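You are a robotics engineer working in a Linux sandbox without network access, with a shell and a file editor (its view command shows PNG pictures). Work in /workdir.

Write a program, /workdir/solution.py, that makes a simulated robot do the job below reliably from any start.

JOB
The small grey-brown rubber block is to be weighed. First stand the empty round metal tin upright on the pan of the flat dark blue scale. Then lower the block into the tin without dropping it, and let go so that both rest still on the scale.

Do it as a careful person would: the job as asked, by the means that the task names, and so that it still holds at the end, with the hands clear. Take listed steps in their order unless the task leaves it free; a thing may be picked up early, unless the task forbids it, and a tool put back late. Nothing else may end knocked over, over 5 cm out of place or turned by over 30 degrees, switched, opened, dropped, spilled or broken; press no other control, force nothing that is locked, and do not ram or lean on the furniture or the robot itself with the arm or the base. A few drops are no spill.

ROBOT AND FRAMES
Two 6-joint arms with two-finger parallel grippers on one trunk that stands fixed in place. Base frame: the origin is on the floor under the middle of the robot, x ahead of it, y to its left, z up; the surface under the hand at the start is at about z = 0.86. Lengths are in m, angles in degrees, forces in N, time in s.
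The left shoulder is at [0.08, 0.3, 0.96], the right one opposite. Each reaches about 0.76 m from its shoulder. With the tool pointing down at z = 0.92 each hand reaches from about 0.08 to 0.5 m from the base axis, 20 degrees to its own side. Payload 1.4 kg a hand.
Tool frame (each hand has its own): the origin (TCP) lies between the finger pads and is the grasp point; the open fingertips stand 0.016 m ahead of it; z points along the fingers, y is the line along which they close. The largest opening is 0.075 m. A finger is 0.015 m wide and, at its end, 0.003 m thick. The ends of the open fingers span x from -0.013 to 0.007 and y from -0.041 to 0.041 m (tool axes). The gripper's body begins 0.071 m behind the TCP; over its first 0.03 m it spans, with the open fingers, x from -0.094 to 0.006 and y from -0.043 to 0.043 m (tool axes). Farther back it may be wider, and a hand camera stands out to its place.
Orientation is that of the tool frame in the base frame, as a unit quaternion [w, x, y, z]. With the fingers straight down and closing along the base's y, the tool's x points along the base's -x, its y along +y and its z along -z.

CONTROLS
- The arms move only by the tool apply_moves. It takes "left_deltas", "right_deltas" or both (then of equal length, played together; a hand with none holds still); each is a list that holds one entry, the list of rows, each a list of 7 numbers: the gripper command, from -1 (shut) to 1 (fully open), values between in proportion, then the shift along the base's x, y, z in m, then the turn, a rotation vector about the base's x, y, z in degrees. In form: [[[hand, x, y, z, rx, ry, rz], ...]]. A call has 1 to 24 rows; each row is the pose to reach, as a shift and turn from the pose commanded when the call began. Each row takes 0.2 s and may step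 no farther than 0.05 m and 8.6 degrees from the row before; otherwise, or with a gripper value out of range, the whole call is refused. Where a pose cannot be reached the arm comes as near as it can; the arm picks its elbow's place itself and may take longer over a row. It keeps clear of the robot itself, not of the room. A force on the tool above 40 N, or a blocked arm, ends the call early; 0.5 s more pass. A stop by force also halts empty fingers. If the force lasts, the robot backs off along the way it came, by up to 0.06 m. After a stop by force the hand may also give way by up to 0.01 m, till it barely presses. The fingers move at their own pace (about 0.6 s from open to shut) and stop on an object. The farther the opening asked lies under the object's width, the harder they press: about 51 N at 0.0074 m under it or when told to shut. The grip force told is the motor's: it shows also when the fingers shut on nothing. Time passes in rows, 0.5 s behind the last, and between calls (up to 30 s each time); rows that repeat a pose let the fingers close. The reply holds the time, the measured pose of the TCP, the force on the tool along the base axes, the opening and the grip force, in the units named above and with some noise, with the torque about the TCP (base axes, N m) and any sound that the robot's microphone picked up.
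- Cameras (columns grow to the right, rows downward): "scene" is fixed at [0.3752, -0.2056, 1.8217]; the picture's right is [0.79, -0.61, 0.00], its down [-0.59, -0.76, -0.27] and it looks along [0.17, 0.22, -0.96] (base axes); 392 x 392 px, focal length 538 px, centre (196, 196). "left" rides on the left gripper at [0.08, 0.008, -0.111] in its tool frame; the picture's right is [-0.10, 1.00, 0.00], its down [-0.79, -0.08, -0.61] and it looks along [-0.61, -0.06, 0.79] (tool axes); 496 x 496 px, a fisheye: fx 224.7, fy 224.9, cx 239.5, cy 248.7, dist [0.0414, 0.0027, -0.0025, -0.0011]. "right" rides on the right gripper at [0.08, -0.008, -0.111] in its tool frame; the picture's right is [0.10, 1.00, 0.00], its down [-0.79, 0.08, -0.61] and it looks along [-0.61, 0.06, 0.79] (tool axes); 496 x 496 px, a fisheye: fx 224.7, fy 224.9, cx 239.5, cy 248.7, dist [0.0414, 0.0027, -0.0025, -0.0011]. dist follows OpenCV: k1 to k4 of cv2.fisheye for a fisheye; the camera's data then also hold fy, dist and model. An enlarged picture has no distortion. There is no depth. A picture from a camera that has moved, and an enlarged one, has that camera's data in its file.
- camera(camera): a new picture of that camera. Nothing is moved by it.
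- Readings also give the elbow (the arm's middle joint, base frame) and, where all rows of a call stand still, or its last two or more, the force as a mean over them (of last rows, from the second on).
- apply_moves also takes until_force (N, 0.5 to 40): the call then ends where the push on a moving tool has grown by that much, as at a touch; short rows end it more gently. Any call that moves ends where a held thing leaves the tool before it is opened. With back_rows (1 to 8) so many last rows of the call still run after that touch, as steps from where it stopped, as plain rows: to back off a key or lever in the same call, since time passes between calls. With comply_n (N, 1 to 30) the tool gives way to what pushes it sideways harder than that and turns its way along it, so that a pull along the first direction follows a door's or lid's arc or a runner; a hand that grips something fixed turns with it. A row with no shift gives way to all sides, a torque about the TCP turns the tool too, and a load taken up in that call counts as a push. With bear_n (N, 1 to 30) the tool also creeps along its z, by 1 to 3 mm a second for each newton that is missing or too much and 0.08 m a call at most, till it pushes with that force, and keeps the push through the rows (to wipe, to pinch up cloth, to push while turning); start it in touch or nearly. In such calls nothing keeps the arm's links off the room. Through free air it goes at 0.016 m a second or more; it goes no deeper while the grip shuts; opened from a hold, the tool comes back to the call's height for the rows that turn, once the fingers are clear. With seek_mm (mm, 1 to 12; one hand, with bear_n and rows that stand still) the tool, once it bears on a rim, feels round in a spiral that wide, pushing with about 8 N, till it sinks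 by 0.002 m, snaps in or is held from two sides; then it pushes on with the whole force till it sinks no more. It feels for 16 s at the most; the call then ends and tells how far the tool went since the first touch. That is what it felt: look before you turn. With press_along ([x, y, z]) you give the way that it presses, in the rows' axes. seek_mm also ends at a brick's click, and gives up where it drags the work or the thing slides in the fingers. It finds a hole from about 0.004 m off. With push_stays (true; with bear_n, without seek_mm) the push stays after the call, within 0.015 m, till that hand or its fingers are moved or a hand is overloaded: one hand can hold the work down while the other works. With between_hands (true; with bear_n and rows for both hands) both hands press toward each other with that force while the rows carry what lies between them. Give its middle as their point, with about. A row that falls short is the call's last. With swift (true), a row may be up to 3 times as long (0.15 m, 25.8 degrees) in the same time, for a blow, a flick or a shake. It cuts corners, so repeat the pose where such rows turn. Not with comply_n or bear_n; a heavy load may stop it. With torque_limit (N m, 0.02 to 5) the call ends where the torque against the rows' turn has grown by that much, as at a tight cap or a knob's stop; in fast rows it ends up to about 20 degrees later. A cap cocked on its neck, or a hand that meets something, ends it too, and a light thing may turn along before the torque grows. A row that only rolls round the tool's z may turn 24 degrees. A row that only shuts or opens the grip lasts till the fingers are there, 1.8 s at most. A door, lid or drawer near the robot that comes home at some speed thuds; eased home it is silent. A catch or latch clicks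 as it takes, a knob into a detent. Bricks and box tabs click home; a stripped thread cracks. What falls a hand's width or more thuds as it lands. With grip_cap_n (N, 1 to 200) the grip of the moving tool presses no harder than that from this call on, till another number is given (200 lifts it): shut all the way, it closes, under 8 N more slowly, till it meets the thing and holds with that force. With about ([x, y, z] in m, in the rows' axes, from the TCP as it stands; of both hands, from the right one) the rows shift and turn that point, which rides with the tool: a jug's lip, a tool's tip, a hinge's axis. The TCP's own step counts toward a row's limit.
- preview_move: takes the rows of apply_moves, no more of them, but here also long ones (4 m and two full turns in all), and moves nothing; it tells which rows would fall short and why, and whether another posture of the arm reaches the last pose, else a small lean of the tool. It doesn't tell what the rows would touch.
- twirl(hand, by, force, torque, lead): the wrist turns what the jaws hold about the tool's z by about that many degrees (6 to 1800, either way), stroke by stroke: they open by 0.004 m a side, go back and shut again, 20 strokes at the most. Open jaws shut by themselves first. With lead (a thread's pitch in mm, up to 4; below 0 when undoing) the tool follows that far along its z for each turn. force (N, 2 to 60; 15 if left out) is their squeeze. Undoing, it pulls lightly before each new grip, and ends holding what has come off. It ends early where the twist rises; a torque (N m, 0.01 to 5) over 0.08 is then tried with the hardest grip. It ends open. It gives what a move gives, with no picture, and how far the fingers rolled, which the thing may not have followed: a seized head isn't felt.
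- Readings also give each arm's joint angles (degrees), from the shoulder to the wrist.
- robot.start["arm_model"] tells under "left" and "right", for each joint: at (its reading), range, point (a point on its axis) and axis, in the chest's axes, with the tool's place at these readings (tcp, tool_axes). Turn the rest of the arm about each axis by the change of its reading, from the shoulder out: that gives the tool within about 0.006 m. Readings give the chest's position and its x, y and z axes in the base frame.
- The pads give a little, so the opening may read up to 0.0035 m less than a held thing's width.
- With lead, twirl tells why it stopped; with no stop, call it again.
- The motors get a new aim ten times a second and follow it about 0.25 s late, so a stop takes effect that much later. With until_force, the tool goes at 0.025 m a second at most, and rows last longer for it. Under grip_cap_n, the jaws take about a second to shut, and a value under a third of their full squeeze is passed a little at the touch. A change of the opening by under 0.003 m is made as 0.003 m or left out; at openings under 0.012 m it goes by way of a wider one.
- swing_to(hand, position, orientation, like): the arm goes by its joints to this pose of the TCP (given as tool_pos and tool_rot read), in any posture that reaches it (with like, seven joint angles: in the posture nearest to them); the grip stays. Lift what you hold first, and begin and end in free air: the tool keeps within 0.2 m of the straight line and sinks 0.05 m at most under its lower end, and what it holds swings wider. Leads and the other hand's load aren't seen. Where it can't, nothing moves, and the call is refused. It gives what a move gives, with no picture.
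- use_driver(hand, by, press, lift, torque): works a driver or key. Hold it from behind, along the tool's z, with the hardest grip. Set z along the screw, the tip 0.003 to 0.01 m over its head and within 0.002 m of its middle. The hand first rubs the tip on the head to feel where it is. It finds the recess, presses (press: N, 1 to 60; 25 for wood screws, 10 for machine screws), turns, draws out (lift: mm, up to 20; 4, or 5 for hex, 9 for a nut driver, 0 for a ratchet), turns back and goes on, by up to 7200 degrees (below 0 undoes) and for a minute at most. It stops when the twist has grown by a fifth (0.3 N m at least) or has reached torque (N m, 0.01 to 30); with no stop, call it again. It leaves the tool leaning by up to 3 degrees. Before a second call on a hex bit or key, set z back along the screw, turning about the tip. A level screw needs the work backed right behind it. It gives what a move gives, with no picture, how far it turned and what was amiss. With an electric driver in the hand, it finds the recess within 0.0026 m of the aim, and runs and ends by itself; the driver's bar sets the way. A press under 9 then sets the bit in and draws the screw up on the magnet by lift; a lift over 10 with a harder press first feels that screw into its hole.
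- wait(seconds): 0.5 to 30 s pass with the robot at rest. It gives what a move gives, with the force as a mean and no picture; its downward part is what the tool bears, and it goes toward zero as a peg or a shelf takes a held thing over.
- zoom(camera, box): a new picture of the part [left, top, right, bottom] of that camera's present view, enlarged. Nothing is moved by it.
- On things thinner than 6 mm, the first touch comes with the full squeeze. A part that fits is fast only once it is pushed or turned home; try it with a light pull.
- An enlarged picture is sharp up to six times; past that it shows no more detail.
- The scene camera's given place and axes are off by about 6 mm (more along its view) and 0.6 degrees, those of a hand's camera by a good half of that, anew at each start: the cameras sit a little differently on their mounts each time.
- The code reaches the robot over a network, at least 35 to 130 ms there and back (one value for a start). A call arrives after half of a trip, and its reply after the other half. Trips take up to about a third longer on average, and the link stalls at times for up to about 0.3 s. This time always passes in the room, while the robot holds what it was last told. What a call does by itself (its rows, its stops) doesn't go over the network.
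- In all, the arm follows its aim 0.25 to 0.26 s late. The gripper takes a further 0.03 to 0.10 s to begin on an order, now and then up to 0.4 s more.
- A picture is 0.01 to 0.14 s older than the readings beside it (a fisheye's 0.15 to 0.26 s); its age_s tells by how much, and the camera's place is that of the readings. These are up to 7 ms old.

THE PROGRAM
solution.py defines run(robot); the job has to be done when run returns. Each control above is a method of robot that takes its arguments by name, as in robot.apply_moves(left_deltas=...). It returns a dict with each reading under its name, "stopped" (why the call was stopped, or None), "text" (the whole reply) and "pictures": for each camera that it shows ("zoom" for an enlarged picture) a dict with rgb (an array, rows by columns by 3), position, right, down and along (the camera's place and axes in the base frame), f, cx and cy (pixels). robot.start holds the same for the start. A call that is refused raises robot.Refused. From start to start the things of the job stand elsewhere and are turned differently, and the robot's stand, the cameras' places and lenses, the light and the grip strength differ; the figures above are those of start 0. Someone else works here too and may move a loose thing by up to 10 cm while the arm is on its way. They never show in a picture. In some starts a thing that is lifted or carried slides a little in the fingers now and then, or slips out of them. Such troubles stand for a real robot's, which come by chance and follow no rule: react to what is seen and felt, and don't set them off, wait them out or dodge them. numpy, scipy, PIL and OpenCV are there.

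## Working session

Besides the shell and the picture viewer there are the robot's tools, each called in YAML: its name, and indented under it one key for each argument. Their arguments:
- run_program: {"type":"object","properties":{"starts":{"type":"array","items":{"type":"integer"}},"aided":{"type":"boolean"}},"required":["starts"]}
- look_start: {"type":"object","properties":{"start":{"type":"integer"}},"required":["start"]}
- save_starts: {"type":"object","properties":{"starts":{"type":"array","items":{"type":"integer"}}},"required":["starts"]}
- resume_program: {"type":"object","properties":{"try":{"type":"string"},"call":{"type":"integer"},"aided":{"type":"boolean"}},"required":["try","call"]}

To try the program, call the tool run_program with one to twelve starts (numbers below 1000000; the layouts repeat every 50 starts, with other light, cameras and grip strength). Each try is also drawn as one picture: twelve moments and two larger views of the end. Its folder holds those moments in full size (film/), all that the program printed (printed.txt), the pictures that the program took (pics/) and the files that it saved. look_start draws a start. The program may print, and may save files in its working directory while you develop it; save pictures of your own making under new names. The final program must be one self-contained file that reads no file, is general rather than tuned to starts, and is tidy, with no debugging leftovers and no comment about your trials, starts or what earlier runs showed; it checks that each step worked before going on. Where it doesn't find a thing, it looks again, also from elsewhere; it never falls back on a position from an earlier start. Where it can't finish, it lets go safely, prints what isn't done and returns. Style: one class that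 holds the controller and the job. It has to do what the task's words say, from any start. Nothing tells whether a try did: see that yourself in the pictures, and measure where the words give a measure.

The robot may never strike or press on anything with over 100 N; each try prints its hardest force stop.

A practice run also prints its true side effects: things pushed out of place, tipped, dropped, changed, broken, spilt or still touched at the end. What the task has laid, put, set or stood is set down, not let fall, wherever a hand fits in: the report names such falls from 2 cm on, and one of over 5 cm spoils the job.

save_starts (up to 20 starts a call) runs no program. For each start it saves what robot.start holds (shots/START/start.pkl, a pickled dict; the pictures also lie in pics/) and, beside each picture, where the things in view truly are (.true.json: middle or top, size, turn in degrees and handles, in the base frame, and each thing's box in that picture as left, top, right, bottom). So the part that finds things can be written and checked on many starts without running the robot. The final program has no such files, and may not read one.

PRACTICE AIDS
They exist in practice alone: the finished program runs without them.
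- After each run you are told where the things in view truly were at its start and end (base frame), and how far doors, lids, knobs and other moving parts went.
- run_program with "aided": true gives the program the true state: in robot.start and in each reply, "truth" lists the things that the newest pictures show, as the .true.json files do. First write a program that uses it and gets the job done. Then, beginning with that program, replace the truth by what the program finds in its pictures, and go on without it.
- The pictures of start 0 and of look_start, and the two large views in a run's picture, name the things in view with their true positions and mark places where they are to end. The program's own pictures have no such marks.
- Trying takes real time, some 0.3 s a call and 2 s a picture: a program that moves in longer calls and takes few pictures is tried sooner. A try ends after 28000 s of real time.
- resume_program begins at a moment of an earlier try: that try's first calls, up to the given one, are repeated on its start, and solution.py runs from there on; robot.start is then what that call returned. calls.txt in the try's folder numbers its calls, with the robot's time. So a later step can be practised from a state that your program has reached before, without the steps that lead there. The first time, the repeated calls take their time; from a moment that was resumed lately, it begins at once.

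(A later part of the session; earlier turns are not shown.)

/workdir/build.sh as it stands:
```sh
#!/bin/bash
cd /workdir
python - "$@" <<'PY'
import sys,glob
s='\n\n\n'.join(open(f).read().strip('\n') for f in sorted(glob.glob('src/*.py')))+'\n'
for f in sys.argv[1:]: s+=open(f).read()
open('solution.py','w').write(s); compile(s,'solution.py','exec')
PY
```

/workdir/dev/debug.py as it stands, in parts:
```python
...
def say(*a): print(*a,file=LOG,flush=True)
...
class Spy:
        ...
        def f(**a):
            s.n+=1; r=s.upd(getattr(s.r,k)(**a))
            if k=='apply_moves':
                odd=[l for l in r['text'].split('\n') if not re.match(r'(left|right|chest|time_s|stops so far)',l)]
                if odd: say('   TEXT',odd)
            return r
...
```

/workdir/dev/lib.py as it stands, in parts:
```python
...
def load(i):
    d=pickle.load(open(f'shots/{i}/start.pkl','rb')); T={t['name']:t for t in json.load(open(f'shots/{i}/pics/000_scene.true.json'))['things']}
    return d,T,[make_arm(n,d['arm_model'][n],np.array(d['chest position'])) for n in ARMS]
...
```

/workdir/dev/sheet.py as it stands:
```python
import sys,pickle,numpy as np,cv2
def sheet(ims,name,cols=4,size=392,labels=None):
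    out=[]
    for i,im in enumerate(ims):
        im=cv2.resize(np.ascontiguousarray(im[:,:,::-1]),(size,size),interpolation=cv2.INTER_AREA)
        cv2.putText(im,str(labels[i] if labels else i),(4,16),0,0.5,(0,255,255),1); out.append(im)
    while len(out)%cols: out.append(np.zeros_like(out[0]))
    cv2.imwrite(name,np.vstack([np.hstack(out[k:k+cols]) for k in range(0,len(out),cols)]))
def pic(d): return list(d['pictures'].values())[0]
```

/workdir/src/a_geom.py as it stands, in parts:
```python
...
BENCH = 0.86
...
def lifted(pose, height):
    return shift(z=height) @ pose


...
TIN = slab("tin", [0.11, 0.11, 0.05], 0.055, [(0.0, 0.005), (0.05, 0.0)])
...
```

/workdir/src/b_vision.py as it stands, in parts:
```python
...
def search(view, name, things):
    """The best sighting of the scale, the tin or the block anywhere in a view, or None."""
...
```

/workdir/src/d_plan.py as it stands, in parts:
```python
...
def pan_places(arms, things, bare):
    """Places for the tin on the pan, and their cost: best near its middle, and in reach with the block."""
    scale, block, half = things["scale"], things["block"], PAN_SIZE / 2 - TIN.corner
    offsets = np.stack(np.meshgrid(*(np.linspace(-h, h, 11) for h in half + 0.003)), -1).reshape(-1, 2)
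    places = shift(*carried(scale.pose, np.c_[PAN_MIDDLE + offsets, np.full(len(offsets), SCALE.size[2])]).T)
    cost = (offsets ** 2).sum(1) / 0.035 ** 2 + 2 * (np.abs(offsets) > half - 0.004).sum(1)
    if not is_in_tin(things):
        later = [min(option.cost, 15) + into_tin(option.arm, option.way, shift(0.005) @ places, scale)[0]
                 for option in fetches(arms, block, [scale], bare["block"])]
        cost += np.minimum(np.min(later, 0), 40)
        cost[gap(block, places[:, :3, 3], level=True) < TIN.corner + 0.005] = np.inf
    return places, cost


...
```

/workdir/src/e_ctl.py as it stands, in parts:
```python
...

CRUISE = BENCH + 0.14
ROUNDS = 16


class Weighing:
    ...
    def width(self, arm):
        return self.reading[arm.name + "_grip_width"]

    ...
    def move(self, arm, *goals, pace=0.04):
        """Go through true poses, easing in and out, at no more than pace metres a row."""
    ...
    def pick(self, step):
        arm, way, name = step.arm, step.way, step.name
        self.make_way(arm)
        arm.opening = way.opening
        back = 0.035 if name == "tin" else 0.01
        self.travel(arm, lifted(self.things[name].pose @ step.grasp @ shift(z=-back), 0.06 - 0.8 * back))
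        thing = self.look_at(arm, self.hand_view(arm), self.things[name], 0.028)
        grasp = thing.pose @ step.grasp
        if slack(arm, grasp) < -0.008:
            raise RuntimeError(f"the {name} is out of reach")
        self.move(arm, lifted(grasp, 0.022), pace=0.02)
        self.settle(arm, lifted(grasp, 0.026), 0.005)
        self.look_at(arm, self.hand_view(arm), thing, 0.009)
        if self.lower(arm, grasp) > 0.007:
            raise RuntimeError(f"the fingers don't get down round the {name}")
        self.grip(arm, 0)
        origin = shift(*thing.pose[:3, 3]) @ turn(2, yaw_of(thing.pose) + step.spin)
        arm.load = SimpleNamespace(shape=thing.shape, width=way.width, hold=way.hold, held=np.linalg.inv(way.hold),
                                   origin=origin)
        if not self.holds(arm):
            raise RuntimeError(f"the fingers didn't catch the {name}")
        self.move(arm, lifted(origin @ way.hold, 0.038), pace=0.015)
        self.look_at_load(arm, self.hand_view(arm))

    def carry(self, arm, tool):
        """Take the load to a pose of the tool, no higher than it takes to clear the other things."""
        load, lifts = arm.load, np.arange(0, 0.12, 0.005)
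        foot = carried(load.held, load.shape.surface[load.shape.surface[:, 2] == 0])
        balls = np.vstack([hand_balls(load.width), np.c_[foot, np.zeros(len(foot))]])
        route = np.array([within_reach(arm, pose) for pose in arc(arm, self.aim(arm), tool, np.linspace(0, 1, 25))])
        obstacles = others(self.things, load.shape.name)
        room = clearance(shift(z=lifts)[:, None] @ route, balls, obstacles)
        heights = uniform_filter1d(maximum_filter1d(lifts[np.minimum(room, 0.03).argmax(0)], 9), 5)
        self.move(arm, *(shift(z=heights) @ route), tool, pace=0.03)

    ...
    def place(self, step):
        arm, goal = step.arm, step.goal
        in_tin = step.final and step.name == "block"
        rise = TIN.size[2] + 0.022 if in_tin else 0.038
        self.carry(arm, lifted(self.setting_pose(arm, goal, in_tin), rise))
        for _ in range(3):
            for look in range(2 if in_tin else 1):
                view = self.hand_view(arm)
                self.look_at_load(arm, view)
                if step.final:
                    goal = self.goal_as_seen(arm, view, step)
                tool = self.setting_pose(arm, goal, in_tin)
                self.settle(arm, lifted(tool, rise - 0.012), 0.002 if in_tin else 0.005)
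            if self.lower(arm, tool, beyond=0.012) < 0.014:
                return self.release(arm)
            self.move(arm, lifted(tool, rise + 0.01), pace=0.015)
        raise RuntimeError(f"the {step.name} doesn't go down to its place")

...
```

View /workdir/runs/012_start60/film.png

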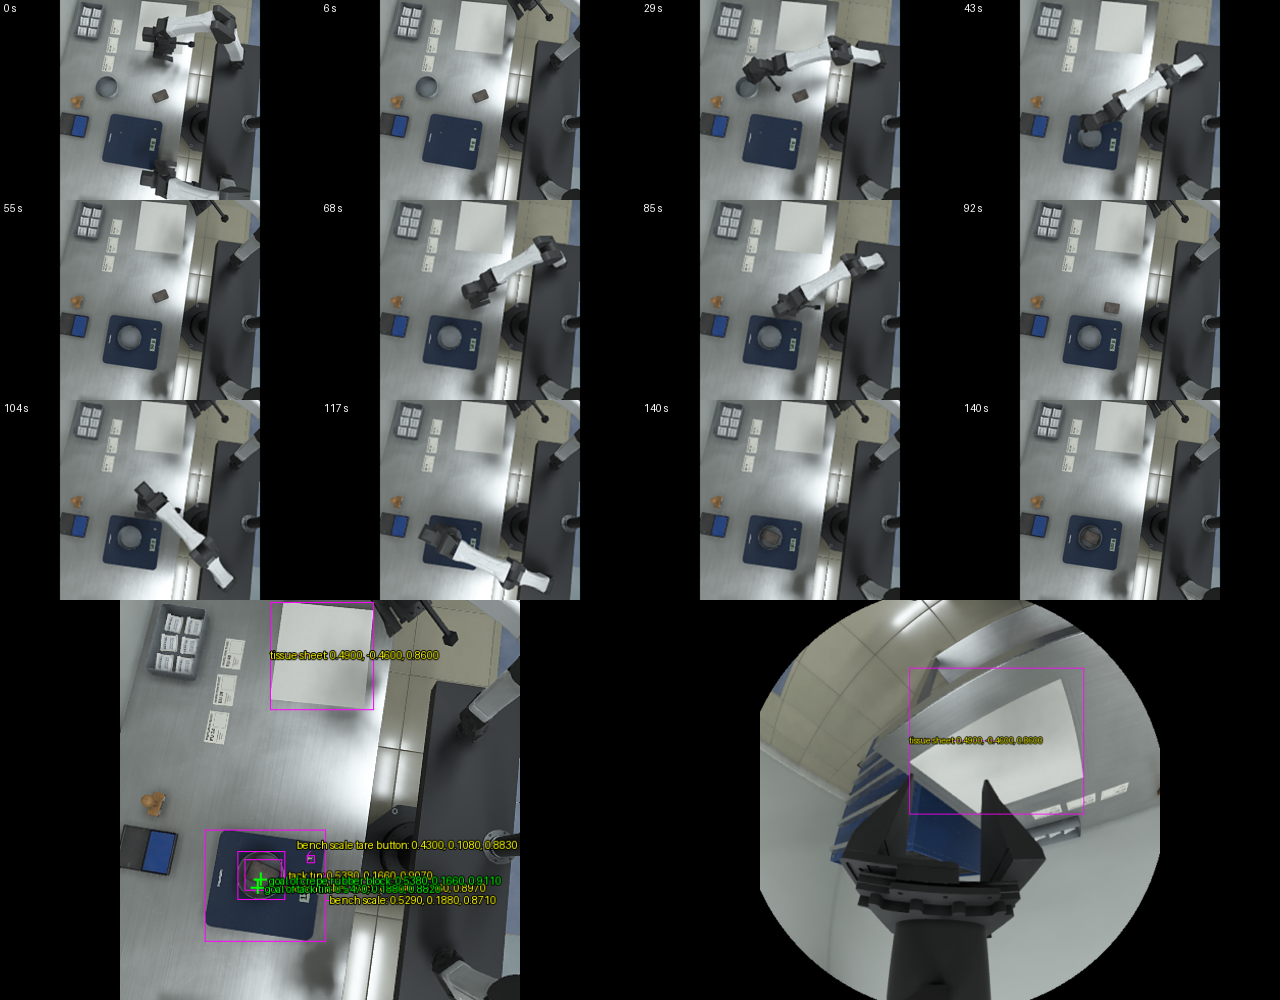

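```bash
cd /workdir && grep -v '   fit' runs/012_start60/dbg.txt | cut -c1-200 | sed -n 10,95p
```

```text
  [11 24s] send13 r w0.0439 F[2.1, 1.3, 2.0] tcp[ 0.66  -0.115  0.956] lag[-1.2  2.2  1.6] sl32 tin[0.708, -0.062, 0.885]t0f0.86 block[0.431, -0.066, 0.871]t0f0.86
 SEEN tin [ 0.695 -0.084  0.893] off 22 0.028
  [13 25s] send4 r w0.0439 F[-6.6, -2.0, -0.3] tcp[ 0.675 -0.132  0.936] lag[-1.9  2.2  4.8] sl31 tin[0.708, -0.062, 0.885]t0f0.86 block[0.431, -0.066, 0.871]t0f0.86
 SEEN tin [ 0.693 -0.084  0.893] off 1 0.009
 LOWER to [ 0.676 -0.134  0.91 ]
  [15 27s] send3 r w0.0439 F[-3.8, -1.5, 0.6] tcp[ 0.679 -0.134  0.929] lag[0.4 1.8 9.9] sl33 tin[0.708, -0.062, 0.885]t0f0.86 block[0.431, -0.066, 0.871]t0f0.86
  [16 28s] send3 r w0.0439 F[0.7, 0.8, 0.8] tcp[ 0.678 -0.135  0.917] lag[0.6 1.6 9.2] sl36 tin[0.708, -0.062, 0.885]t0f0.86 block[0.431, -0.066, 0.871]t0f0.86
  [17 29s] send3 r w0.0439 F[-0.2, 0.9, 2.2] tcp[ 0.677 -0.134  0.916] lag[ 0.7  1.9 12.1] sl37 tin[0.708, -0.062, 0.885]t0f0.86 block[0.431, -0.066, 0.871]t0f0.86
  [18 31s] send3 r w0.0439 F[0.8, 0.6, 2.5] tcp[ 0.677 -0.134  0.909] lag[-0.   2.2  9. ] sl38 tin[0.708, -0.062, 0.885]t0f0.86 block[0.431, -0.066, 0.871]t0f0.86
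 LOWERED [ 0.3 -0.1 -1.  -0.3 -0.2  0.1]
  [19 32s] send2 r w0.0041 F[-4.6, -1.9, -0.1] tcp[ 0.676 -0.135  0.907] lag[-1.   1.6  7.2] sl38 tin[0.706, -0.064, 0.898]t16f0.855 block[0.431, -0.066, 0.871]t0f0.86
  [20 34s] send6 r w0.0041 F[-8.7, -4.0, -3.4] tcp[ 0.664 -0.141  0.935] lag[ -4.4  -3.9 -12. ] sl1 tin[0.69, -0.077, 0.911]t2f0.883 block[0.431, -0.066, 0.871]t0f0.86
 LOAD [-2.5 -2.7  2.1 -0.8  0.2  0. ] seen [ 0.679 -0.092  0.921]
  [22 37s] send12 r w0.0041 F[-4.2, -4.6, -3.7] tcp[0.55  0.1   0.943] lag[ -1.4  -3.5 -15.3] sl7 tin[0.535, 0.16, 0.918]t2f0.89 block[0.431, -0.066, 0.871]t0f0.86
 LOAD [-2.6 -4.1  0.3 -1.1  0.4 -0. ] seen [0.53  0.146 0.927]
 SEEN scale [0.533 0.174 0.878] off 7 0.035
  [24 39s] send3 r w0.0041 F[-6.2, -7.3, -2.4] tcp[0.555 0.106 0.97 ] lag[ 0.2 -2.5  4.1] sl3 tin[0.542, 0.167, 0.947]t1f0.92 block[0.431, -0.066, 0.871]t0f0.86
  [25 40s] send3 r w0.0041 F[5.6, 5.0, 0.7] tcp[0.554 0.104 0.946] lag[ -0.4  -3.3 -11. ] sl6 tin[0.539, 0.165, 0.921]t1f0.894 block[0.431, -0.066, 0.871]t0f0.86
  [26 41s] send3 r w0.0041 F[-1.3, -1.8, -2.2] tcp[0.554 0.105 0.952] lag[ -0.7  -3.2 -10. ] sl6 tin[0.54, 0.165, 0.927]t1f0.9 block[0.431, -0.066, 0.871]t0f0.86
 LOWER to [0.553 0.105 0.928]
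  [27 43s] send3 r w0.0041 F[6.6, 7.0, 1.6] tcp[0.554 0.105 0.934] lag[ -0.7  -3.  -16.1] sl11 tin[0.54, 0.166, 0.908]t1f0.882 block[0.431, -0.066, 0.871]t0f0.86
  [28 44s] send3 r w0.0041 F[7.5, 7.1, 0.2] tcp[0.555 0.106 0.933] lag[ -0.1  -2.3 -12.7] sl15 tin[0.541, 0.166, 0.908]t1f0.882 block[0.431, -0.066, 0.871]t0f0.86
  [29 45s] send3 r w0.0041 F[3.1, 3.3, 0.2] tcp[0.556 0.106 0.933] lag[ 0.3 -1.3 -9.3] sl15 tin[0.542, 0.167, 0.908]t1f0.882 block[0.431, -0.066, 0.871]t0f0.86
  [30 46s] send3 r w0.0041 F[-1.5, -2.2, -3.2] tcp[0.555 0.106 0.933] lag[ -1.   -1.9 -14. ] sl13 tin[0.541, 0.167, 0.908]t1f0.882 block[0.431, -0.066, 0.871]t0f0.86
 LOWERED [ 2.1  1.1  4.2 -0.3 -0.2  0. ]
  [31 47s] send2 r w0.0282 F[-1.2, -0.9, -2.8] tcp[0.556 0.106 0.934] lag[ -0.5  -1.5 -13.1] sl13 tin[0.542, 0.167, 0.907]t0f0.882 block[0.431, -0.066, 0.871]t0f0.86
  [32 50s] send8 r w0.0282 F[6.2, 5.1, 1.8] tcp[0.543 0.095 1.016] lag[ 3.7  0.4 -5.2] sl1 tin[0.542, 0.167, 0.907]t0f0.882 block[0.431, -0.066, 0.871]t0f0.86
  [33 54s] send21 r w0.0282 F[1.0, 0.0, -0.6] tcp[ 0.277 -0.483  1.029] lag[ 2.4 -1.  -1.2] sl41 tin[0.542, 0.167, 0.907]t0f0.882 block[0.431, -0.066, 0.871]t0f0.86
SURVEY {'scale': ([0.53, 0.174, 0.871], 0, 0, 0.57, 0.022), 'tin': ([0.54, 0.158, 0.907], 0, 0, 0.78, 0.05), 'block': ([0.433, -0.074, 0.871], 31, 0, 0.53, 0.022)} {'tin': 76, 'block': 121}
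STEP block right c2.8 tilt20 lean0 final False goal[ 0.46 -0.01  0.86] sl94/37
  [35 62s] send16 r w0.0751 F[-1.1, -0.7, 0.0] tcp[ 0.428 -0.078  0.946] lag[ 0.3 -0.7  2.3] sl68 tin[0.542, 0.167, 0.907]t0f0.882 block[0.431, -0.066, 0.871]t0f0.86
 SEEN block [ 0.428 -0.079  0.868] off 8 0.028
  [37 64s] send5 r w0.0751 F[0.2, -0.4, 0.9] tcp[ 0.427 -0.081  0.907] lag[1.5 0.2 5.8] sl86 tin[0.542, 0.167, 0.907]t0f0.882 block[0.431, -0.066, 0.871]t0f0.86
 SEEN block [ 0.428 -0.08   0.868] off 1 0.009
 LOWER to [ 0.425 -0.081  0.879]
  [39 65s] send3 r w0.0751 F[0.0, 1.1, 1.3] tcp[ 0.426 -0.08   0.895] lag[0.9 0.7 5.3] sl91 tin[0.542, 0.167, 0.907]t0f0.882 block[0.431, -0.066, 0.871]t0f0.86
  [40 67s] send3 r w0.0751 F[-0.3, 0.8, 2.1] tcp[ 0.426 -0.081  0.886] lag[0.8 0.5 6.2] sl94 tin[0.542, 0.167, 0.907]t0f0.882 block[0.431, -0.066, 0.871]t0f0.86
  [41 68s] send3 r w0.0751 F[-1.2, 0.6, 1.3] tcp[ 0.426 -0.081  0.881] lag[0.6 0.7 4.8] sl95 tin[0.542, 0.167, 0.907]t0f0.882 block[0.431, -0.066, 0.871]t0f0.86
 LOWERED [ 1.3 -0.   1.5 -0.3 -0.   0.2]
  [42 70s] send2 r w0.0462 F[-2.8, -1.6, 0.8] tcp[ 0.426 -0.08   0.879] lag[0.2 1.1 3.5] sl95 tin[0.542, 0.167, 0.907]t0f0.882 block[0.431, -0.066, 0.871]t0f0.86
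  [43 71s] send5 r w0.0462 F[1.9, 1.6, -1.6] tcp[ 0.423 -0.084  0.907] lag[-2.8 -2.7 -9.9] sl81 tin[0.542, 0.167, 0.907]t0f0.882 block[0.428, -0.069, 0.898]t1f0.886
 LOAD [ 0.3 -0.5 -1.   0.2 -0.5 -0.3] seen [ 0.426 -0.082  0.895]
  [45 74s] send7 r w0.0462 F[-9.1, -8.9, -3.8] tcp[ 0.457 -0.012  0.922] lag[-0.2 -2.4  0.5] sl18 tin[0.542, 0.167, 0.907]t0f0.882 block[0.463, -0.001, 0.913]t0f0.902
 LOAD [-0.1 -0.3 -0.9  0.4 -0.6 -0.6] seen [ 0.46  -0.012  0.91 ]
  [47 75s] send3 r w0.0462 F[1.0, -0.2, 0.4] tcp[ 0.458 -0.009  0.917] lag[ 0.4 -1.4  5. ] sl19 tin[0.542, 0.167, 0.907]t0f0.882 block[0.465, 0.002, 0.909]t1f0.897
 LOWER to [ 0.457 -0.01   0.883]
  [48 76s] send3 r w0.0462 F[1.8, 1.5, 0.9] tcp[ 0.457 -0.009  0.901] lag[-0.8 -1.6  0.7] sl24 tin[0.542, 0.167, 0.907]t0f0.882 block[0.463, 0.001, 0.892]t1f0.881
  [49 78s] send3 r w0.0462 F[0.2, 0.3, 1.5] tcp[ 0.458 -0.009  0.89 ] lag[-0.4 -0.7  2.2] sl29 tin[0.542, 0.167, 0.907]t0f0.882 block[0.464, 0.002, 0.882]t1f0.87
  [50 79s] send3 r w0.0462 F[-1.3, -2.5, -0.2] tcp[ 0.458 -0.009  0.889] lag[-0.2  0.   4.3] sl30 tin[0.542, 0.167, 0.907]t0f0.882 block[0.465, 0.002, 0.88]t1f0.869
  [51 80s] send3 r w0.0462 F[0.9, 0.5, 1.3] tcp[ 0.459 -0.009  0.885] lag[0.4 0.4 4.4] sl32 tin[0.542, 0.167, 0.907]t0f0.882 block[0.465, 0.002, 0.876]t1f0.864
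  [52 81s] send3 r w0.0462 F[4.0, 4.1, 3.3] tcp[ 0.459 -0.01   0.88 ] lag[0.5 0.2 3.8] sl34 tin[0.542, 0.167, 0.907]t0f0.882 block[0.464, 0.002, 0.872]t1f0.86
  [53 82s] send3 r w0.0462 F[6.9, 5.8, 5.5] tcp[ 0.458 -0.009  0.88 ] lag[0.5 0.7 7.7] sl36 tin[0.542, 0.167, 0.907]t0f0.882 block[0.464, 0.002, 0.871]t1f0.86
  [54 84s] send3 r w0.0462 F[4.8, 2.9, 5.7] tcp[ 0.458 -0.009  0.88 ] lag[-0.4  1.  11.4] sl37 tin[0.542, 0.167, 0.907]t0f0.882 block[0.464, 0.002, 0.871]t1f0.86
  [55 85s] send3 r w0.0462 F[-2.2, -2.2, 1.2] tcp[ 0.459 -0.01   0.88 ] lag[-1.   0.4  6.1] sl34 tin[0.542, 0.167, 0.907]t0f0.882 block[0.464, 0.002, 0.872]t1f0.86
 LOWERED [ 1.7 -0.1 -3.  -0.1 -0.4  0.2]
  [56 86s] send2 r w0.0581 F[1.1, 0.3, 1.8] tcp[ 0.459 -0.009  0.88 ] lag[-0.5  1.2  6. ] sl34 tin[0.542, 0.167, 0.907]t0f0.882 block[0.464, 0.002, 0.871]t0f0.86
  [57 88s] send8 r w0.0581 F[-5.3, -6.2, -3.9] tcp[ 0.458 -0.011  0.955] lag[ 0.6 -0.8  3.3] sl2 tin[0.542, 0.167, 0.907]t0f0.882 block[0.464, 0.002, 0.871]t0f0.86
  [58 92s] send17 r w0.0581 F[2.0, -0.9, 0.8] tcp[ 0.277 -0.48   1.03 ] lag[ 1.7  2.1 -0.3] sl41 tin[0.542, 0.167, 0.907]t0f0.882 block[0.464, 0.002, 0.871]t0f0.86
SURVEY {'scale': ([0.53, 0.174, 0.871], 0, 0, 0.57, 0.022), 'tin': ([0.54, 0.158, 0.907], 0, 0, 0.78, 0.05), 'block': ([0.465, -0.006, 0.871], 1, 0, 0.56, 0.022)} {'tin': 82, 'block': 121}
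STEP block left c0.6 tilt20 lean0 final True goal[0.54  0.158 0.886] sl33/37
  [60 99s] send18 l w0.0751 F[-1.7, 0.0, 3.1] tcp[ 0.457 -0.007  0.953] lag[-1.6 -1.1  9.8] sl9 tin[0.542, 0.167, 0.907]t0f0.882 block[0.464, 0.002, 0.871]t0f0.86
 SEEN block [ 0.458 -0.012  0.872] off 9 0.028
  [62 101s] send4 l w0.0751 F[2.9, -1.6, 2.4] tcp[ 0.457 -0.011  0.906] lag[1.5 1.5 1.4] sl24 tin[0.542, 0.167, 0.907]t0f0.882 block[0.464, 0.002, 0.871]t0f0.86
  [63 102s] send3 l w0.0751 F[-0.4, -0.3, 0.3] tcp[ 0.455 -0.012  0.906] lag[ 1.9  1.7 -0.3] sl23 tin[0.542, 0.167, 0.907]t0f0.882 block[0.464, 0.002, 0.871]t0f0.86
  [64 103s] send3 l w0.0751 F[-0.4, 0.7, -0.8] tcp[ 0.455 -0.012  0.906] lag[ 1.3  1.8 -1.6] sl23 tin[0.542, 0.167, 0.907]t0f0.882 block[0.464, 0.002, 0.871]t0f0.86
  [65 104s] send3 l w0.0751 F[-2.1, 3.7, -1.5] tcp[ 0.455 -0.012  0.908] lag[ 0.9  1.7 -1.1] sl22 tin[0.542, 0.167, 0.907]t0f0.882 block[0.464, 0.002, 0.871]t0f0.86
 SEEN block [ 0.458 -0.014  0.872] off 2 0.009
 LOWER to [ 0.455 -0.012  0.883]
  [67 106s] send3 l w0.0751 F[2.0, -1.2, 1.7] tcp[ 0.455 -0.013  0.902] lag[0.7 0.4 4.8] sl26 tin[0.542, 0.167, 0.907]t0f0.882 block[0.464, 0.002, 0.871]t0f0.86
  [68 107s] send3 l w0.0751 F[-0.2, -0.6, 1.2] tcp[ 0.454 -0.013  0.888] lag[0.  0.3 2.8] sl31 tin[0.542, 0.167, 0.907]t0f0.882 block[0.464, 0.002, 0.871]t0f0.86
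  [69 109s] send3 l w0.0751 F[1.6, -1.0, 0.4] tcp[ 0.454 -0.012  0.884] lag[-0.8  0.2  2.8] sl33 tin[0.542, 0.167, 0.907]t0f0.882 block[0.464, 0.002, 0.871]t0f0.86
 LOWERED [-0.9 -0.3  1.3 -0.   0.1  0.1]
  [70 110s] send2 l w0.0462 F[2.7, -2.5, 3.1] tcp[ 0.455 -0.012  0.884] lag[0.3 0.5 3.1] sl33 tin[0.542, 0.167, 0.907]t0f0.882 block[0.464, 0.003, 0.871]t0f0.86
  [71 112s] send5 l w0.0462 F[-3.9, 3.7, -1.9] tcp[ 0.454 -0.012  0.92 ] lag[-1.2  0.5 -0.8] sl18 tin[0.542, 0.167, 0.907]t0f0.882 block[0.464, 0.004, 0.907]t0f0.896
 LOAD [ 1.3  0.  -0.9 -0.2 -0.2 -0.2] seen [ 0.458 -0.012  0.908]
  [73 115s] send10 l w0.0462 F[-4.7, 1.3, -0.9] tcp[0.535 0.16  0.986] lag[-0.8  1.5  4.9] sl3 tin[0.542, 0.167, 0.907]t0f0.882 block[0.539, 0.17, 0.974]t0f0.963
 LOAD [ 1.1  0.  -0.9  0.4 -0.9 -0.2] seen [0.539 0.159 0.974]
 SEEN tin [0.538 0.155 0.91 ] off 4 0.035
  [75 117s] send3 l w0.0462 F[-2.0, 0.6, -1.0] tcp[0.534 0.158 0.971] lag[-1.1  3.3  0.4] sl6 tin[0.542, 0.167, 0.907]t0f0.882 block[0.539, 0.17, 0.959]t1f0.948
 LOAD [ 0.5 -0.2 -1.2  0.   0.1 -0.4] seen [0.538 0.157 0.959]
 SEEN tin [0.537 0.153 0.91 ] off 6 0.035
  [77 118s] send3 l w0.0462 F[11.9, -3.6, 2.8] tcp[0.533 0.153 0.963] lag[-1.1  2.1 -9. ] sl7 tin[0.542, 0.167, 0.907]t0f0.882 block[0.538, 0.165, 0.95]t2f0.938
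  [78 120s] send3 l w0.0462 F[9.3, -2.7, 2.5] tcp[0.534 0.153 0.967] lag[ -0.8   1.5 -10.2] sl7 tin[0.542, 0.167, 0.907]t0f0.882 block[0.538, 0.165, 0.954]t1f0.942
  [79 121s] send3 l w0.0462 F[8.1, -2.2, 3.4] tcp[0.533 0.154 0.97 ] lag[-1.1  1.3 -9.6] sl7 tin[0.542, 0.167, 0.907]t0f0.882 block[0.538, 0.165, 0.958]t1f0.946
 LOWER to [0.533 0.154 0.912]
  [80 122s] send3 l w0.0462 F[12.7, -3.8, 3.2] tcp[0.533 0.154 0.959] lag[-1.4  1.  -8.6] sl14 tin[0.542, 0.167, 0.907]t0f0.882 block[0.538, 0.165, 0.947]t1f0.935
```

```bash
cd /workdir && cat > dev/carry.py <<'EOF'
import sys,glob,re,numpy as np
R={'tin':[],'block':[]}
for d in sorted([d for a in sys.argv[1:] for d in glob.glob(f'runs/{a}_*')]):
    L=open(d+'/dbg.txt').read().split('\n'); L=[l for l in L if '   fit' not in l]
    cur=None
    for i,l in enumerate(L):
        if l.startswith('STEP'): cur=dict(n=l.split()[1],final='True' in l,loads=[],bias=None,d=d)
        if l.startswith(' SEEN') and cur and not cur['loads']:
            cur['bias']=float(re.findall(r'-?[\d.]+',l.split('[')[1])[2])-(0.885 if cur['n']=='tin' else 0.871)
        if l.startswith(' LOAD') and cur:
            m=re.search(cur['n']+r'\[([^\]]*)\]t(\d+)f([\d.]+)',L[i-1])
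            if not m: continue
            lag=float(re.findall(r'-?[\d.]+',L[i-1].split('lag[')[1])[2])
            seen=float(re.findall(r'-?[\d.]+',l.split('seen')[1])[2])
            cur['loads'].append((float(m.group(3)),lag,seen-eval(m.group(1))[2]))
            if len(cur['loads'])==2 and cur['final']: R[cur['n']].append((cur['bias'],*cur['loads'][0],*cur['loads'][1],d))
for n,r in R.items():
    top=0.882 if n=='tin' else 0.932
    r.sort(key=lambda x:x[4])
    print(n)
    for x in r[:14]+r[-4:]: print('  bias %3.0f | lift %3.0f lag %3.0f err %3.0f | arrive %3.0f lag %3.0f err %3.0f'%(x[0]*1e3,(x[1]-.86)*1e3,x[2],x[3]*1e3,(x[4]-top)*1e3,x[5],x[6]*1e3),x[7])
    print(np.percentile([(x[4]-top)*1e3 for x in r],[10,50,90]))
EOF
python dev/carry.py 009 010 011 012
```

```text
tin
  bias   8 | lift  23 lag -12 err  10 | arrive   8 lag -15 err   9 runs/012_start60
  bias  10 | lift  19 lag -16 err   8 | arrive   9 lag -15 err  10 runs/010_start59
  bias  10 | lift  23 lag -14 err   1 | arrive  14 lag -14 err   4 runs/011_start59
  bias   6 | lift  36 lag  -2 err   0 | arrive  16 lag -14 err   2 runs/011_start78
  bias   5 | lift  19 lag -15 err   5 | arrive  19 lag -10 err   7 runs/010_start31
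  bias   4 | lift  34 lag  -0 err   4 | arrive  19 lag -10 err   5 runs/012_start53
  bias  -5 | lift  22 lag -15 err   2 | arrive  19 lag  -6 err   5 runs/012_start57
  bias  11 | lift  47 lag   3 err  12 | arrive  19 lag  -8 err   9 runs/012_start63
  bias   5 | lift  34 lag   2 err   5 | arrive  20 lag -12 err   4 runs/009_start11
  bias   1 | lift  37 lag   1 err   1 | arrive  21 lag -11 err   3 runs/010_start26
  bias   6 | lift  29 lag  -6 err   6 | arrive  21 lag  -8 err   7 runs/010_start28
  bias   6 | lift  35 lag   0 err   5 | arrive  21 lag  -8 err   3 runs/012_start61
  bias   4 | lift   3 lag -18 err   5 | arrive  22 lag -11 err   2 runs/009_start24
  bias  22 | lift  55 lag  -3 err   0 | arrive  22 lag -13 err   0 runs/010_start72
  bias  -3 | lift  19 lag -18 err  -2 | arrive  37 lag   2 err   0 runs/012_start52
  bias  -1 | lift   7 lag -18 err  -3 | arrive  39 lag   2 err  -3 runs/009_start16
  bias  -1 | lift  20 lag -14 err  -1 | arrive  39 lag   2 err   0 runs/012_start51
  bias  -1 | lift  17 lag -17 err  -3 | arrive  40 lag   1 err  -5 runs/011_start100
[19.  25.  35.7]
block
  bias   6 | lift  29 lag  -2 err   7 | arrive   8 lag -13 err   4 runs/009_start17
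  bias   2 | lift  25 lag  -5 err   3 | arrive  10 lag -11 err   3 runs/009_start18
  bias   6 | lift  35 lag   2 err   5 | arrive  10 lag -13 err   3 runs/009_start23
  bias  10 | lift  40 lag  -0 err  10 | arrive  11 lag -10 err   3 runs/010_start27
  bias   3 | lift  32 lag  -7 err   4 | arrive  11 lag -12 err   2 runs/011_start50
  bias   2 | lift  33 lag   1 err   1 | arrive  12 lag -11 err   2 runs/009_start21
  bias   1 | lift  37 lag  -2 err   1 | arrive  12 lag -10 err   2 runs/010_start29
  bias   5 | lift  38 lag  -0 err   5 | arrive  12 lag -10 err   4 runs/012_start56
  bias   1 | lift  28 lag -12 err   2 | arrive  13 lag  -9 err   2 runs/010_start34
  bias   0 | lift  38 lag   2 err   1 | arrive  13 lag -10 err   2 runs/012_start51
  bias   6 | lift  39 lag  -1 err   6 | arrive  13 lag  -9 err   3 runs/012_start55
  bias   1 | lift  30 lag   1 err   1 | arrive  14 lag  -9 err   2 runs/009_start16
  bias   3 | lift  39 lag  -1 err   4 | arrive  14 lag  -9 err   1 runs/012_start57
  bias   8 | lift  35 lag  -6 err   9 | arrive  15 lag  -2 err   7 runs/011_start59
  bias   6 | lift  29 lag  -2 err   6 | arrive  27 lag   3 err   3 runs/010_start30
  bias  -4 | lift  28 lag  -8 err  -3 | arrive  27 lag   2 err   2 runs/012_start54
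  bias   0 | lift  28 lag -10 err   1 | arrive  28 lag   1 err  -1 runs/012_start62
  bias   1 | lift  36 lag  -1 err   1 | arrive  31 lag   5 err   0 runs/012_start60
[11.  18.5 26.1]
```

```bash
cd /workdir && cat dev/lib.py dev/t_plan.py dev/t_mc.py; grep -E 'SURVEY|STEP|SEEN' runs/012_start53/dbg.txt | cut -c1-250
```

```text
import sys,pickle,json,time,glob; sys.path.insert(0,'dev')
for f in sorted(glob.glob('src/[a-d]_*.py')): exec(open(f).read())
from sheet import sheet
np.set_printoptions(suppress=True,precision=3,linewidth=220)
NAME={'scale':'bench scale','tin':'tack tin','block':'crepe rubber block'}
SH={'scale':SCALE,'tin':TIN,'block':BLOCK}
def tp(T,k):
    t=T[NAME[k]]; return shift(t['centre'][0],t['centre'][1],t['centre'][2]-SH[k].size[2]/2)@turn(2,0 if k=='tin' else t['yaw']+(90 if k=='scale' else 0))
def tthings(T): return {k:SimpleNamespace(shape=SH[k],pose=tp(T,k)) for k in NAME}
def load(i):
    d=pickle.load(open(f'shots/{i}/start.pkl','rb')); T={t['name']:t for t in json.load(open(f'shots/{i}/pics/000_scene.true.json'))['things']}
    return d,T,[make_arm(n,d['arm_model'][n],np.array(d['chest position'])) for n in ARMS]
def paint(im,view,thing,col,k=1):
    p=drawn(view,thing.shape,thing.pose,np.eye(6)[:1])[0]
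    for q in p: cv2.circle(im,tuple(np.round((q+0.5)*k-0.5).astype(int).tolist()),1,col,-1)
exec(open('dev/lib.py').read())
from multiprocessing import Pool
def one(i):
    d,T,arms=load(i); v=make_view(d['pictures']['scene']); things=tthings(T); s=f'{i:2d}'; t0=time.time()
    front=min(carried(t.pose, t.shape.surface)[:, 0].min() for t in things.values()); bare={k:empty_places(v,k,things,front) for k in('tin','block')}
    for n in range(5):
        k='tin' if not is_on_pan(things) else 'block' if not is_in_tin(things) else None
        if k is None: break
        p=plan_step(k,arms,things,{n:B[gap(things['block' if n=='tin' else 'tin'],B[:,:3,3],True)>0.055] for n,B in bare.items()})
        if p is None: s+=' NOPLAN'; break
        G=things[k].pose@p.grasp; P=p.goal@p.way.hold
        lean=np.degrees(np.arcsin(abs(G[2,1])))
        s+=f" | {k[0]}{p.arm.name[0].upper()} c{p.cost:.1f} t{p.way.tilt}"+(f" l{lean:.0f}" if lean>6 else '')+f" s{1000*slack(p.arm,G):.0f}/{1000*slack(p.arm,P):.0f}"
        if not p.final: s+=f" via{p.goal[:2,3].round(2)}"
        elif k=='tin': s+=f" off{(1000*(p.goal[:2,3]-things['scale'].pose[:2,3]-PAN_MIDDLE)).round()}"
        things[k]=SimpleNamespace(shape=things[k].shape,pose=p.goal)
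    return s+' %.1fs'%(time.time()-t0)
for s in Pool(2).map(one,range(35)): print(s)
exec(open('dev/lib.py').read())
from multiprocessing import Pool
def one(i):
    d,T,arms=load(i); things=tthings(T); rng=np.random.default_rng(i); out=[]
    sc=things['scale']; front=things['scale'].pose[0,3]-0.135
    for name in('tin','block'):
        th=things[name]; n=0
        while n<30:
            a=rng.uniform(0,6.283); r=rng.uniform(0.05,0.1)
            P=shift(r*np.cos(a),r*np.sin(a))@th.pose@turn(2,rng.uniform(-10,10))
            S=carried(P,th.shape.surface)
            obs=[sc]+([things['block']] if name=='tin' else [])
            if min(gap(o,S,True).min() for o in obs)<0.01 or P[0,3]<min(front,th.pose[0,3])-0.01: continue
            n+=1
            c=min(best_picks(arm,w,P[None],obs)[0][0] for arm in arms for w in grips(th.shape))
            arm=min(arms,key=lambda a:distance(a,P))
            out.append((name=='tin',i,distance(arm,P),abs((yaw_of(P)-bearing(arm,P)+90)%180-90),gap(sc,S,True).min(),c))
    return out
R=np.array(sum(Pool(2).map(one,range(35)),[])); np.save('/tmp/mc.npy',R)
for k,name in((1,'tin'),(0,'block')):
    Q=R[R[:,0]==k]; print(name,'fail',np.mean(~np.isfinite(Q[:,5])))
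    for lo in np.arange(0.3,0.82,0.02):
        m=(Q[:,2]>=lo)&(Q[:,2]<lo+0.02)
        if m.any(): print('  d %.2f n %d fail %d'%(lo,m.sum(),(~np.isfinite(Q[m,5])).sum()), (Q[m&~np.isfinite(Q[:,5])][:8,3:5]*[1,1000]).round().astype(int).tolist() if k==0 else '')
SURVEY {'scale': ([0.543, 0.036, 0.871], 0, 0, 0.62, 0.022), 'tin': ([0.67, -0.221, 0.885], 0, 0, 0.71, 0.05), 'block': ([0.466, -0.2, 0.871], -42, 0, 0.61, 0.022)} {'tin': 12, 'block': 25}
STEP tin right c5.2 tilt45 lean6 final True goal[0.526 0.003 0.882] sl28/69
 SEEN tin [ 0.663 -0.219  0.889] off 9 0.028
 SEEN tin [ 0.662 -0.217  0.889] off 2 0.009
 SEEN scale [0.541 0.037 0.875] off 5 0.035
SURVEY {'scale': ([0.543, 0.036, 0.871], 0, 0, 0.62, 0.022), 'tin': ([0.528, 0.006, 0.907], 0, 0, 0.57, 0.05), 'block': ([0.466, -0.2, 0.871], -40, 0, 0.61, 0.022)} {'tin': 12, 'block': 40}
STEP block right c2.9 tilt34 lean0 final True goal[0.528 0.006 0.886] sl90/22
 SEEN block [ 0.463 -0.2    0.868] off 4 0.028
 SEEN block [ 0.464 -0.201  0.871] off 2 0.009
 SEEN tin [0.525 0.006 0.91 ] off 4 0.035
 SEEN tin [0.526 0.005 0.91 ] off 4 0.035
SURVEY {'scale': ([0.543, 0.036, 0.871], 0, 0, 0.62, 0.022), 'tin': ([0.524, 0.004, 0.907], 0, 0, 0.7, 0.05), 'block': ([0.524, 0.002, 0.897], 37, 0, 0.56, 0.022)} {'tin': 28, 'block': 40}
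```

```bash
cd /workdir && python dev/t_plan.py > /tmp/p1.txt; sed -i 's|cost = (offsets \*\* 2).sum(1) / 0.035 \*\* 2 + 2 \* (np.abs(offsets) > half - 0.004).sum(1)|cost = (offsets ** 2).sum(1) / 0.026 ** 2 + 3 * (np.abs(offsets) > half - 0.007).sum(1)|' src/d_plan.py; python dev/t_plan.py > /tmp/p2.txt; paste -d'\n' /tmp/p1.txt /tmp/p2.txt
```

```text
 0 | tR c7.6 t50 s59/26 off[-17.   0.] | bL c6.8 t38 s7/42 0.9s
 0 | tR c7.7 t50 s59/23 off[-9.  0.] | bL c6.8 t38 s7/35 0.9s
 1 | tR c1.8 t50 s107/29 off[-9.  0.] | bL c1.1 t25 s26/62 1.0s
 1 | tR c1.8 t50 s107/29 off[-9.  0.] | bL c1.1 t25 s26/62 1.0s
 2 | tR c1.3 t50 s31/25 off[-9.  0.] | bL c0.6 t25 s35/57 1.4s
 2 | tR c1.3 t50 s31/25 off[-9.  0.] | bL c0.6 t25 s35/57 1.4s
 3 | tR c5.5 t45 s29/66 off[-34. -34.] | bR c3.0 t34 s87/21 0.9s
 3 | tR c6.4 t45 s29/53 off[-26. -22.] | bR c4.1 t38 s82/24 0.9s
 4 | tR c2.4 t30 s33/35 off[-26. -11.] | bR c1.6 t30 s92/33 1.2s
 4 | tR c2.7 t30 s33/28 off[-17. -11.] | bR c1.8 t30 s92/27 1.1s
 5 | tR c4.5 t50 s34/33 off[0. 0.] | bR c3.9 t20 s85/57 via[ 0.46 -0.09] | bL c1.1 t30 s24/43 1.7s
 5 | tR c4.5 t50 s34/33 off[0. 0.] | bR c3.9 t20 s85/57 via[ 0.46 -0.09] | bL c1.1 t30 s24/43 1.8s
 6 | tL c0.7 t38 s24/108 off[0. 0.] | bL c0.5 t25 s41/57 1.1s
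 6 | tL c0.7 t38 s24/108 off[0. 0.] | bL c0.5 t25 s41/57 1.1s
 7 | tR c3.9 t50 l22 s17/31 off[-9.  0.] | bL c1.6 t30 s16/62 1.7s
 7 | tR c3.9 t50 l22 s17/25 off[0. 0.] | bL c1.6 t30 s16/55 1.6s
 8 | tL c3.8 t50 s31/120 off[-9.  0.] | bL c3.2 t30 s9/43 1.3s
 8 | tL c3.8 t50 s31/120 off[-9.  0.] | bL c3.2 t30 s9/43 1.2s
 9 | tR c14.0 t50 l14 s31/61 via[ 0.62 -0.09] | tL c10.9 t50 l14 s15/32 off[-34.  22.] | bL c7.4 t46 s31/18 1.2s
 9 | tR c15.3 t50 l14 s31/61 via[ 0.62 -0.09] | tL c12.3 t50 l14 s15/35 off[-26.  22.] | bL c8.2 t46 s31/10 1.2s
10 | tR c5.8 t50 l22 s24/22 off[-26. -22.] | bR c2.8 t20 s87/52 via[ 0.44 -0.01] | bL c0.5 t20 s40/46 2.4s
10 | tR c6.4 t50 l22 s24/17 off[-17. -22.] | bR c2.8 t20 s87/52 via[ 0.44 -0.01] | bL c0.5 t20 s40/39 2.4s
11 | tR c4.4 t50 l14 s26/81 via[0.54 0.03] | tL c1.4 t30 s34/30 off[-9.  0.] | bL c1.3 t30 s90/40 2.3s
11 | tR c4.5 t50 l14 s26/81 via[0.54 0.03] | tL c1.4 t30 s34/30 off[-9.  0.] | bL c1.3 t30 s90/40 2.3s
12 | tL c2.5 t50 l14 s16/139 off[0. 0.] | bL c1.1 t20 s53/40 1.8s
12 | tL c2.5 t50 l14 s16/139 off[0. 0.] | bL c1.1 t20 s53/40 1.8s
13 | tL c2.4 t50 l14 s25/142 off[-9.  0.] | bL c1.3 t20 s37/45 1.2s
13 | tL c2.4 t50 l14 s25/143 off[0. 0.] | bL c1.3 t20 s37/38 1.1s
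14 | tL c3.2 t45 s34/145 off[0. 0.] | bR c2.9 t20 s101/75 via[ 0.4  -0.07] | bL c0.4 t20 s32/69 1.2s
14 | tL c3.2 t45 s34/145 off[0. 0.] | bR c2.9 t20 s101/75 via[ 0.4  -0.07] | bL c0.4 t20 s32/69 1.2s
15 | tL c3.5 t45 s34/114 off[-9. 11.] | bR c3.0 t20 s84/74 via[ 0.44 -0.05] | bL c0.8 t25 s28/37 0.9s
15 | tL c3.6 t45 s34/110 off[-9.  0.] | bR c3.0 t20 s84/74 via[ 0.44 -0.05] | bL c0.8 t25 s28/34 0.9s
16 | tR c2.8 t50 s67/29 off[-9.  0.] | bL c2.2 t30 s21/63 0.9s
16 | tR c2.9 t50 s58/24 off[0. 0.] | bL c2.2 t30 s21/55 1.0s
17 | tR c7.8 t50 l22 s8/145 via[ 0.5  -0.03] | tL c2.5 t30 s30/27 off[0. 0.] | bL c2.4 t34 s19/39 2.0s
17 | tR c7.8 t50 l22 s8/145 via[ 0.5  -0.03] | tL c2.5 t30 s30/27 off[0. 0.] | bL c2.4 t34 s19/39 2.1s
18 | tR c7.2 t50 s105/20 off[-26. -22.] | bR c5.4 t38 s78/33 via[ 0.52 -0.05] | bL c2.0 t34 s23/44 1.0s
18 | tR c7.9 t50 s105/14 off[-26. -11.] | bR c5.4 t38 s78/33 via[ 0.52 -0.05] | bL c2.0 t34 s23/47 0.9s
19 | tR c1.6 t30 s119/30 off[-17. -11.] | bR c1.1 t30 s121/34 1.3s
19 | tR c1.8 t30 s118/34 off[ -9. -11.] | bR c1.3 t30 s121/29 1.0s
20 | tR c3.4 t30 s107/29 off[-34. -11.] | bR c2.0 t34 s82/30 0.7s
20 | tR c4.0 t38 s136/35 off[-26. -11.] | bR c2.4 t34 s82/22 0.7s
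21 | tR c6.4 t50 s28/19 off[-34. -22.] | bR c4.1 t30 s40/32 via[ 0.5  -0.05] | bL c1.2 t30 s22/39 0.9s
21 | tR c7.5 t50 s27/13 off[-26. -22.] | bR c4.2 t30 s40/32 via[ 0.5  -0.05] | bL c1.3 t30 s22/32 0.9s
22 | tR c11.5 t50 l22 s28/37 off[-34. -22.] | bR c7.9 t46 s63/18 0.7s
22 | tR c12.7 t50 l22 s28/30 off[-26. -22.] | bR c8.7 t46 s63/10 0.8s
23 | tR c5.1 t45 s32/27 off[ -9. -11.] | bR c4.5 t25 s32/66 via[ 0.46 -0.09] | bL c1.1 t30 s24/39 1.1s
23 | tR c5.2 t50 s34/31 off[-9.  0.] | bR c4.5 t25 s32/66 via[ 0.46 -0.09] | bL c1.1 t30 s24/43 1.1s
24 | tL c5.1 t50 l22 s26/88 off[-26.   0.] | bL c2.4 t34 s62/29 0.9s
24 | tL c5.5 t50 l22 s26/88 off[-26.   0.] | bL c2.4 t34 s62/29 0.9s
25 | tL c6.3 t50 l22 s15/114 off[-17.   0.] | bR c3.6 t30 s78/39 via[ 0.5  -0.03] | bL c1.1 t30 s28/36 1.0s
25 | tL c6.5 t50 l22 s15/114 off[-17.   0.] | bR c3.6 t30 s78/39 via[ 0.5  -0.03] | bL c1.1 t30 s28/36 1.1s
26 | tR c4.1 t38 s29/40 off[-26. -11.] | bR c3.1 t34 s49/27 0.9s
26 | tR c4.6 t38 s29/40 off[-26. -11.] | bR c3.1 t34 s49/27 0.9s
27 | tR c3.4 t50 s28/25 off[-34. -11.] | bL c1.6 t30 s17/35 1.1s
27 | tR c3.9 t50 s28/15 off[-17. -11.] | bL c1.9 t34 s31/36 1.2s
28 | tR c10.4 t50 s39/22 off[-34.  11.] | bR c8.2 t20 s95/76 via[ 0.46 -0.13] | bL c5.9 t42 s27/17 1.0s
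28 | tR c11.6 t50 s39/20 off[-26.   0.] | bR c9.5 t20 s95/76 via[ 0.46 -0.13] | bL c7.2 t46 s40/21 1.0s
29 | tR c4.1 t50 s116/26 off[-26. -11.] | bR c2.9 t20 s85/64 via[ 0.44 -0.03] | bL c0.5 t20 s27/45 1.1s
29 | tR c4.4 t50 s115/20 off[-17. -11.] | bR c2.9 t20 s85/64 via[ 0.44 -0.03] | bL c0.5 t20 s27/38 1.1s
30 | tR c5.1 t50 s24/18 off[-26. -22.] | bR c3.0 t30 s36/70 via[ 0.46 -0.01] | bL c0.5 t20 s26/48 2.1s
30 | tL c5.6 t45 l22 s12/131 off[0. 0.] | bR c3.1 t30 s36/56 via[ 0.48 -0.01] | bL c0.7 t25 s28/50 2.1s
31 | tR c4.6 t45 s92/31 off[-26.  11.] | bL c3.6 t38 s22/35 0.8s
31 | tR c5.0 t45 s92/30 off[-17.  11.] | bL c3.8 t38 s22/28 0.8s
32 | tR c3.8 t50 s38/29 off[ -9. -11.] | bR c3.1 t20 s75/74 via[ 0.44 -0.05] | bL c0.8 t25 s28/42 1.4s
32 | tR c3.9 t50 s38/25 off[-9.  0.] | bR c3.1 t20 s75/74 via[ 0.44 -0.05] | bL c0.8 t25 s28/46 1.4s
33 | tR c2.3 t30 s76/36 off[-26. -11.] | bR c1.6 t30 s88/35 0.7s
33 | tR c2.7 t30 s76/29 off[-17. -11.] | bR c1.8 t30 s88/28 0.7s
34 | tL c6.6 t50 l22 s22/113 off[0. 0.] | bL c4.7 t34 s17/44 1.2s
34 | tL c6.6 t50 l22 s22/113 off[0. 0.] | bL c4.7 t34 s17/44 1.1s
```

```bash
cd /workdir && sed -i 's|/ 0.026 \*\* 2 + 3 \* (np.abs(offsets) > half - 0.007)|/ 0.029 ** 2 + 2 * (np.abs(offsets) > half - 0.004)|' src/d_plan.py; python dev/t_plan.py | grep -E 'off\[ *-?(2|3)'
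python - <<'EOF'
import re
p='/workdir/src/e_ctl.py'; s=open(p).read()
s=s.replace("lifts[np.minimum(room, 0.03).argmax(0)]","lifts[np.minimum(room, HEADROOM).argmax(0)]")
s=s.replace("CRUISE = BENCH + 0.14\n","CRUISE = BENCH + 0.14\nHEADROOM = 0.04  # under a load, as commanded: the arm sags by up to half of that\n")
s=s.replace("self.move(arm, lifted(origin @ way.hold, 0.038), pace=0.015)","self.move(arm, lifted(origin @ way.hold, HEADROOM), pace=0.015)")
s=s.replace("rise = TIN.size[2] + 0.022 if in_tin else 0.038","rise = TIN.size[2] + 0.024 if in_tin else HEADROOM")
open(p,'w').write(s)
EOF
./build.sh dev/debug.py
```

```text
 3 | tR c6.0 t45 s29/53 off[-26. -22.] | bR c4.1 t38 s82/24 0.8s
 9 | tR c14.5 t50 l14 s31/61 via[ 0.62 -0.09] | tL c11.5 t50 l14 s15/39 off[-34.  11.] | bL c7.7 t46 s31/15 1.1s
18 | tR c7.7 t50 s105/20 off[-26. -22.] | bR c5.4 t38 s78/33 via[ 0.52 -0.05] | bL c2.0 t34 s23/44 0.9s
20 | tR c3.8 t38 s136/35 off[-26. -11.] | bR c2.4 t34 s82/22 0.7s
21 | tR c7.1 t50 s28/19 off[-34. -22.] | bR c4.1 t30 s40/32 via[ 0.5  -0.05] | bL c1.2 t30 s22/39 1.0s
22 | tR c12.1 t50 l22 s28/37 off[-34. -22.] | bR c7.9 t46 s63/18 0.8s
24 | tL c5.3 t50 l22 s26/88 off[-26.   0.] | bL c2.4 t34 s62/29 0.9s
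26 | tR c4.4 t38 s29/40 off[-26. -11.] | bR c3.1 t34 s49/27 0.9s
27 | tR c3.8 t50 s28/21 off[-26. -11.] | bL c1.8 t30 s17/28 1.3s
28 | tR c10.9 t50 s39/22 off[-34.  11.] | bR c8.2 t20 s95/76 via[ 0.46 -0.13] | bL c5.9 t42 s27/17 1.1s
30 | tR c5.5 t50 s24/18 off[-26. -22.] | bR c3.0 t30 s36/70 via[ 0.46 -0.01] | bL c0.5 t20 s26/48 2.7s
```

```bash
cd /workdir && cat > dev/inject.py <<'EOF'

# ======== practice only: let each thing slip once on its way
import os
class Y(X):
    todo=None; active=False
    def place(s,step):
        if s.todo is None: s.todo={'tin','block'}
        s.active=step.name in s.todo and step.final
        if s.active: s.todo.discard(step.name)
        super().place(step)
    def send(s,arm,c):
        if s.active and arm.load:
            s.active=False
            part=np.random.default_rng(int.from_bytes(os.urandom(4),'big')).uniform(0.25,0.85)
            k=max(1,int(part*len(c))); print('INJECT',arm.load.shape.name,k,len(c)); say('INJECT',k,len(c))
            super().send(arm,c[:k])
            g=2*min(0.075,s.width(arm)+0.025)/0.075-1
            s.robot.apply_moves(**{arm.name+'_deltas':[[[g,0,0,0,0,0,0]]*3]})
            c=c[k:k+3] or c[-1:]
        super().send(arm,c)
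X=Y
EOF
./build.sh dev/debug.py dev/inject.py
```

```text
(no output)
```

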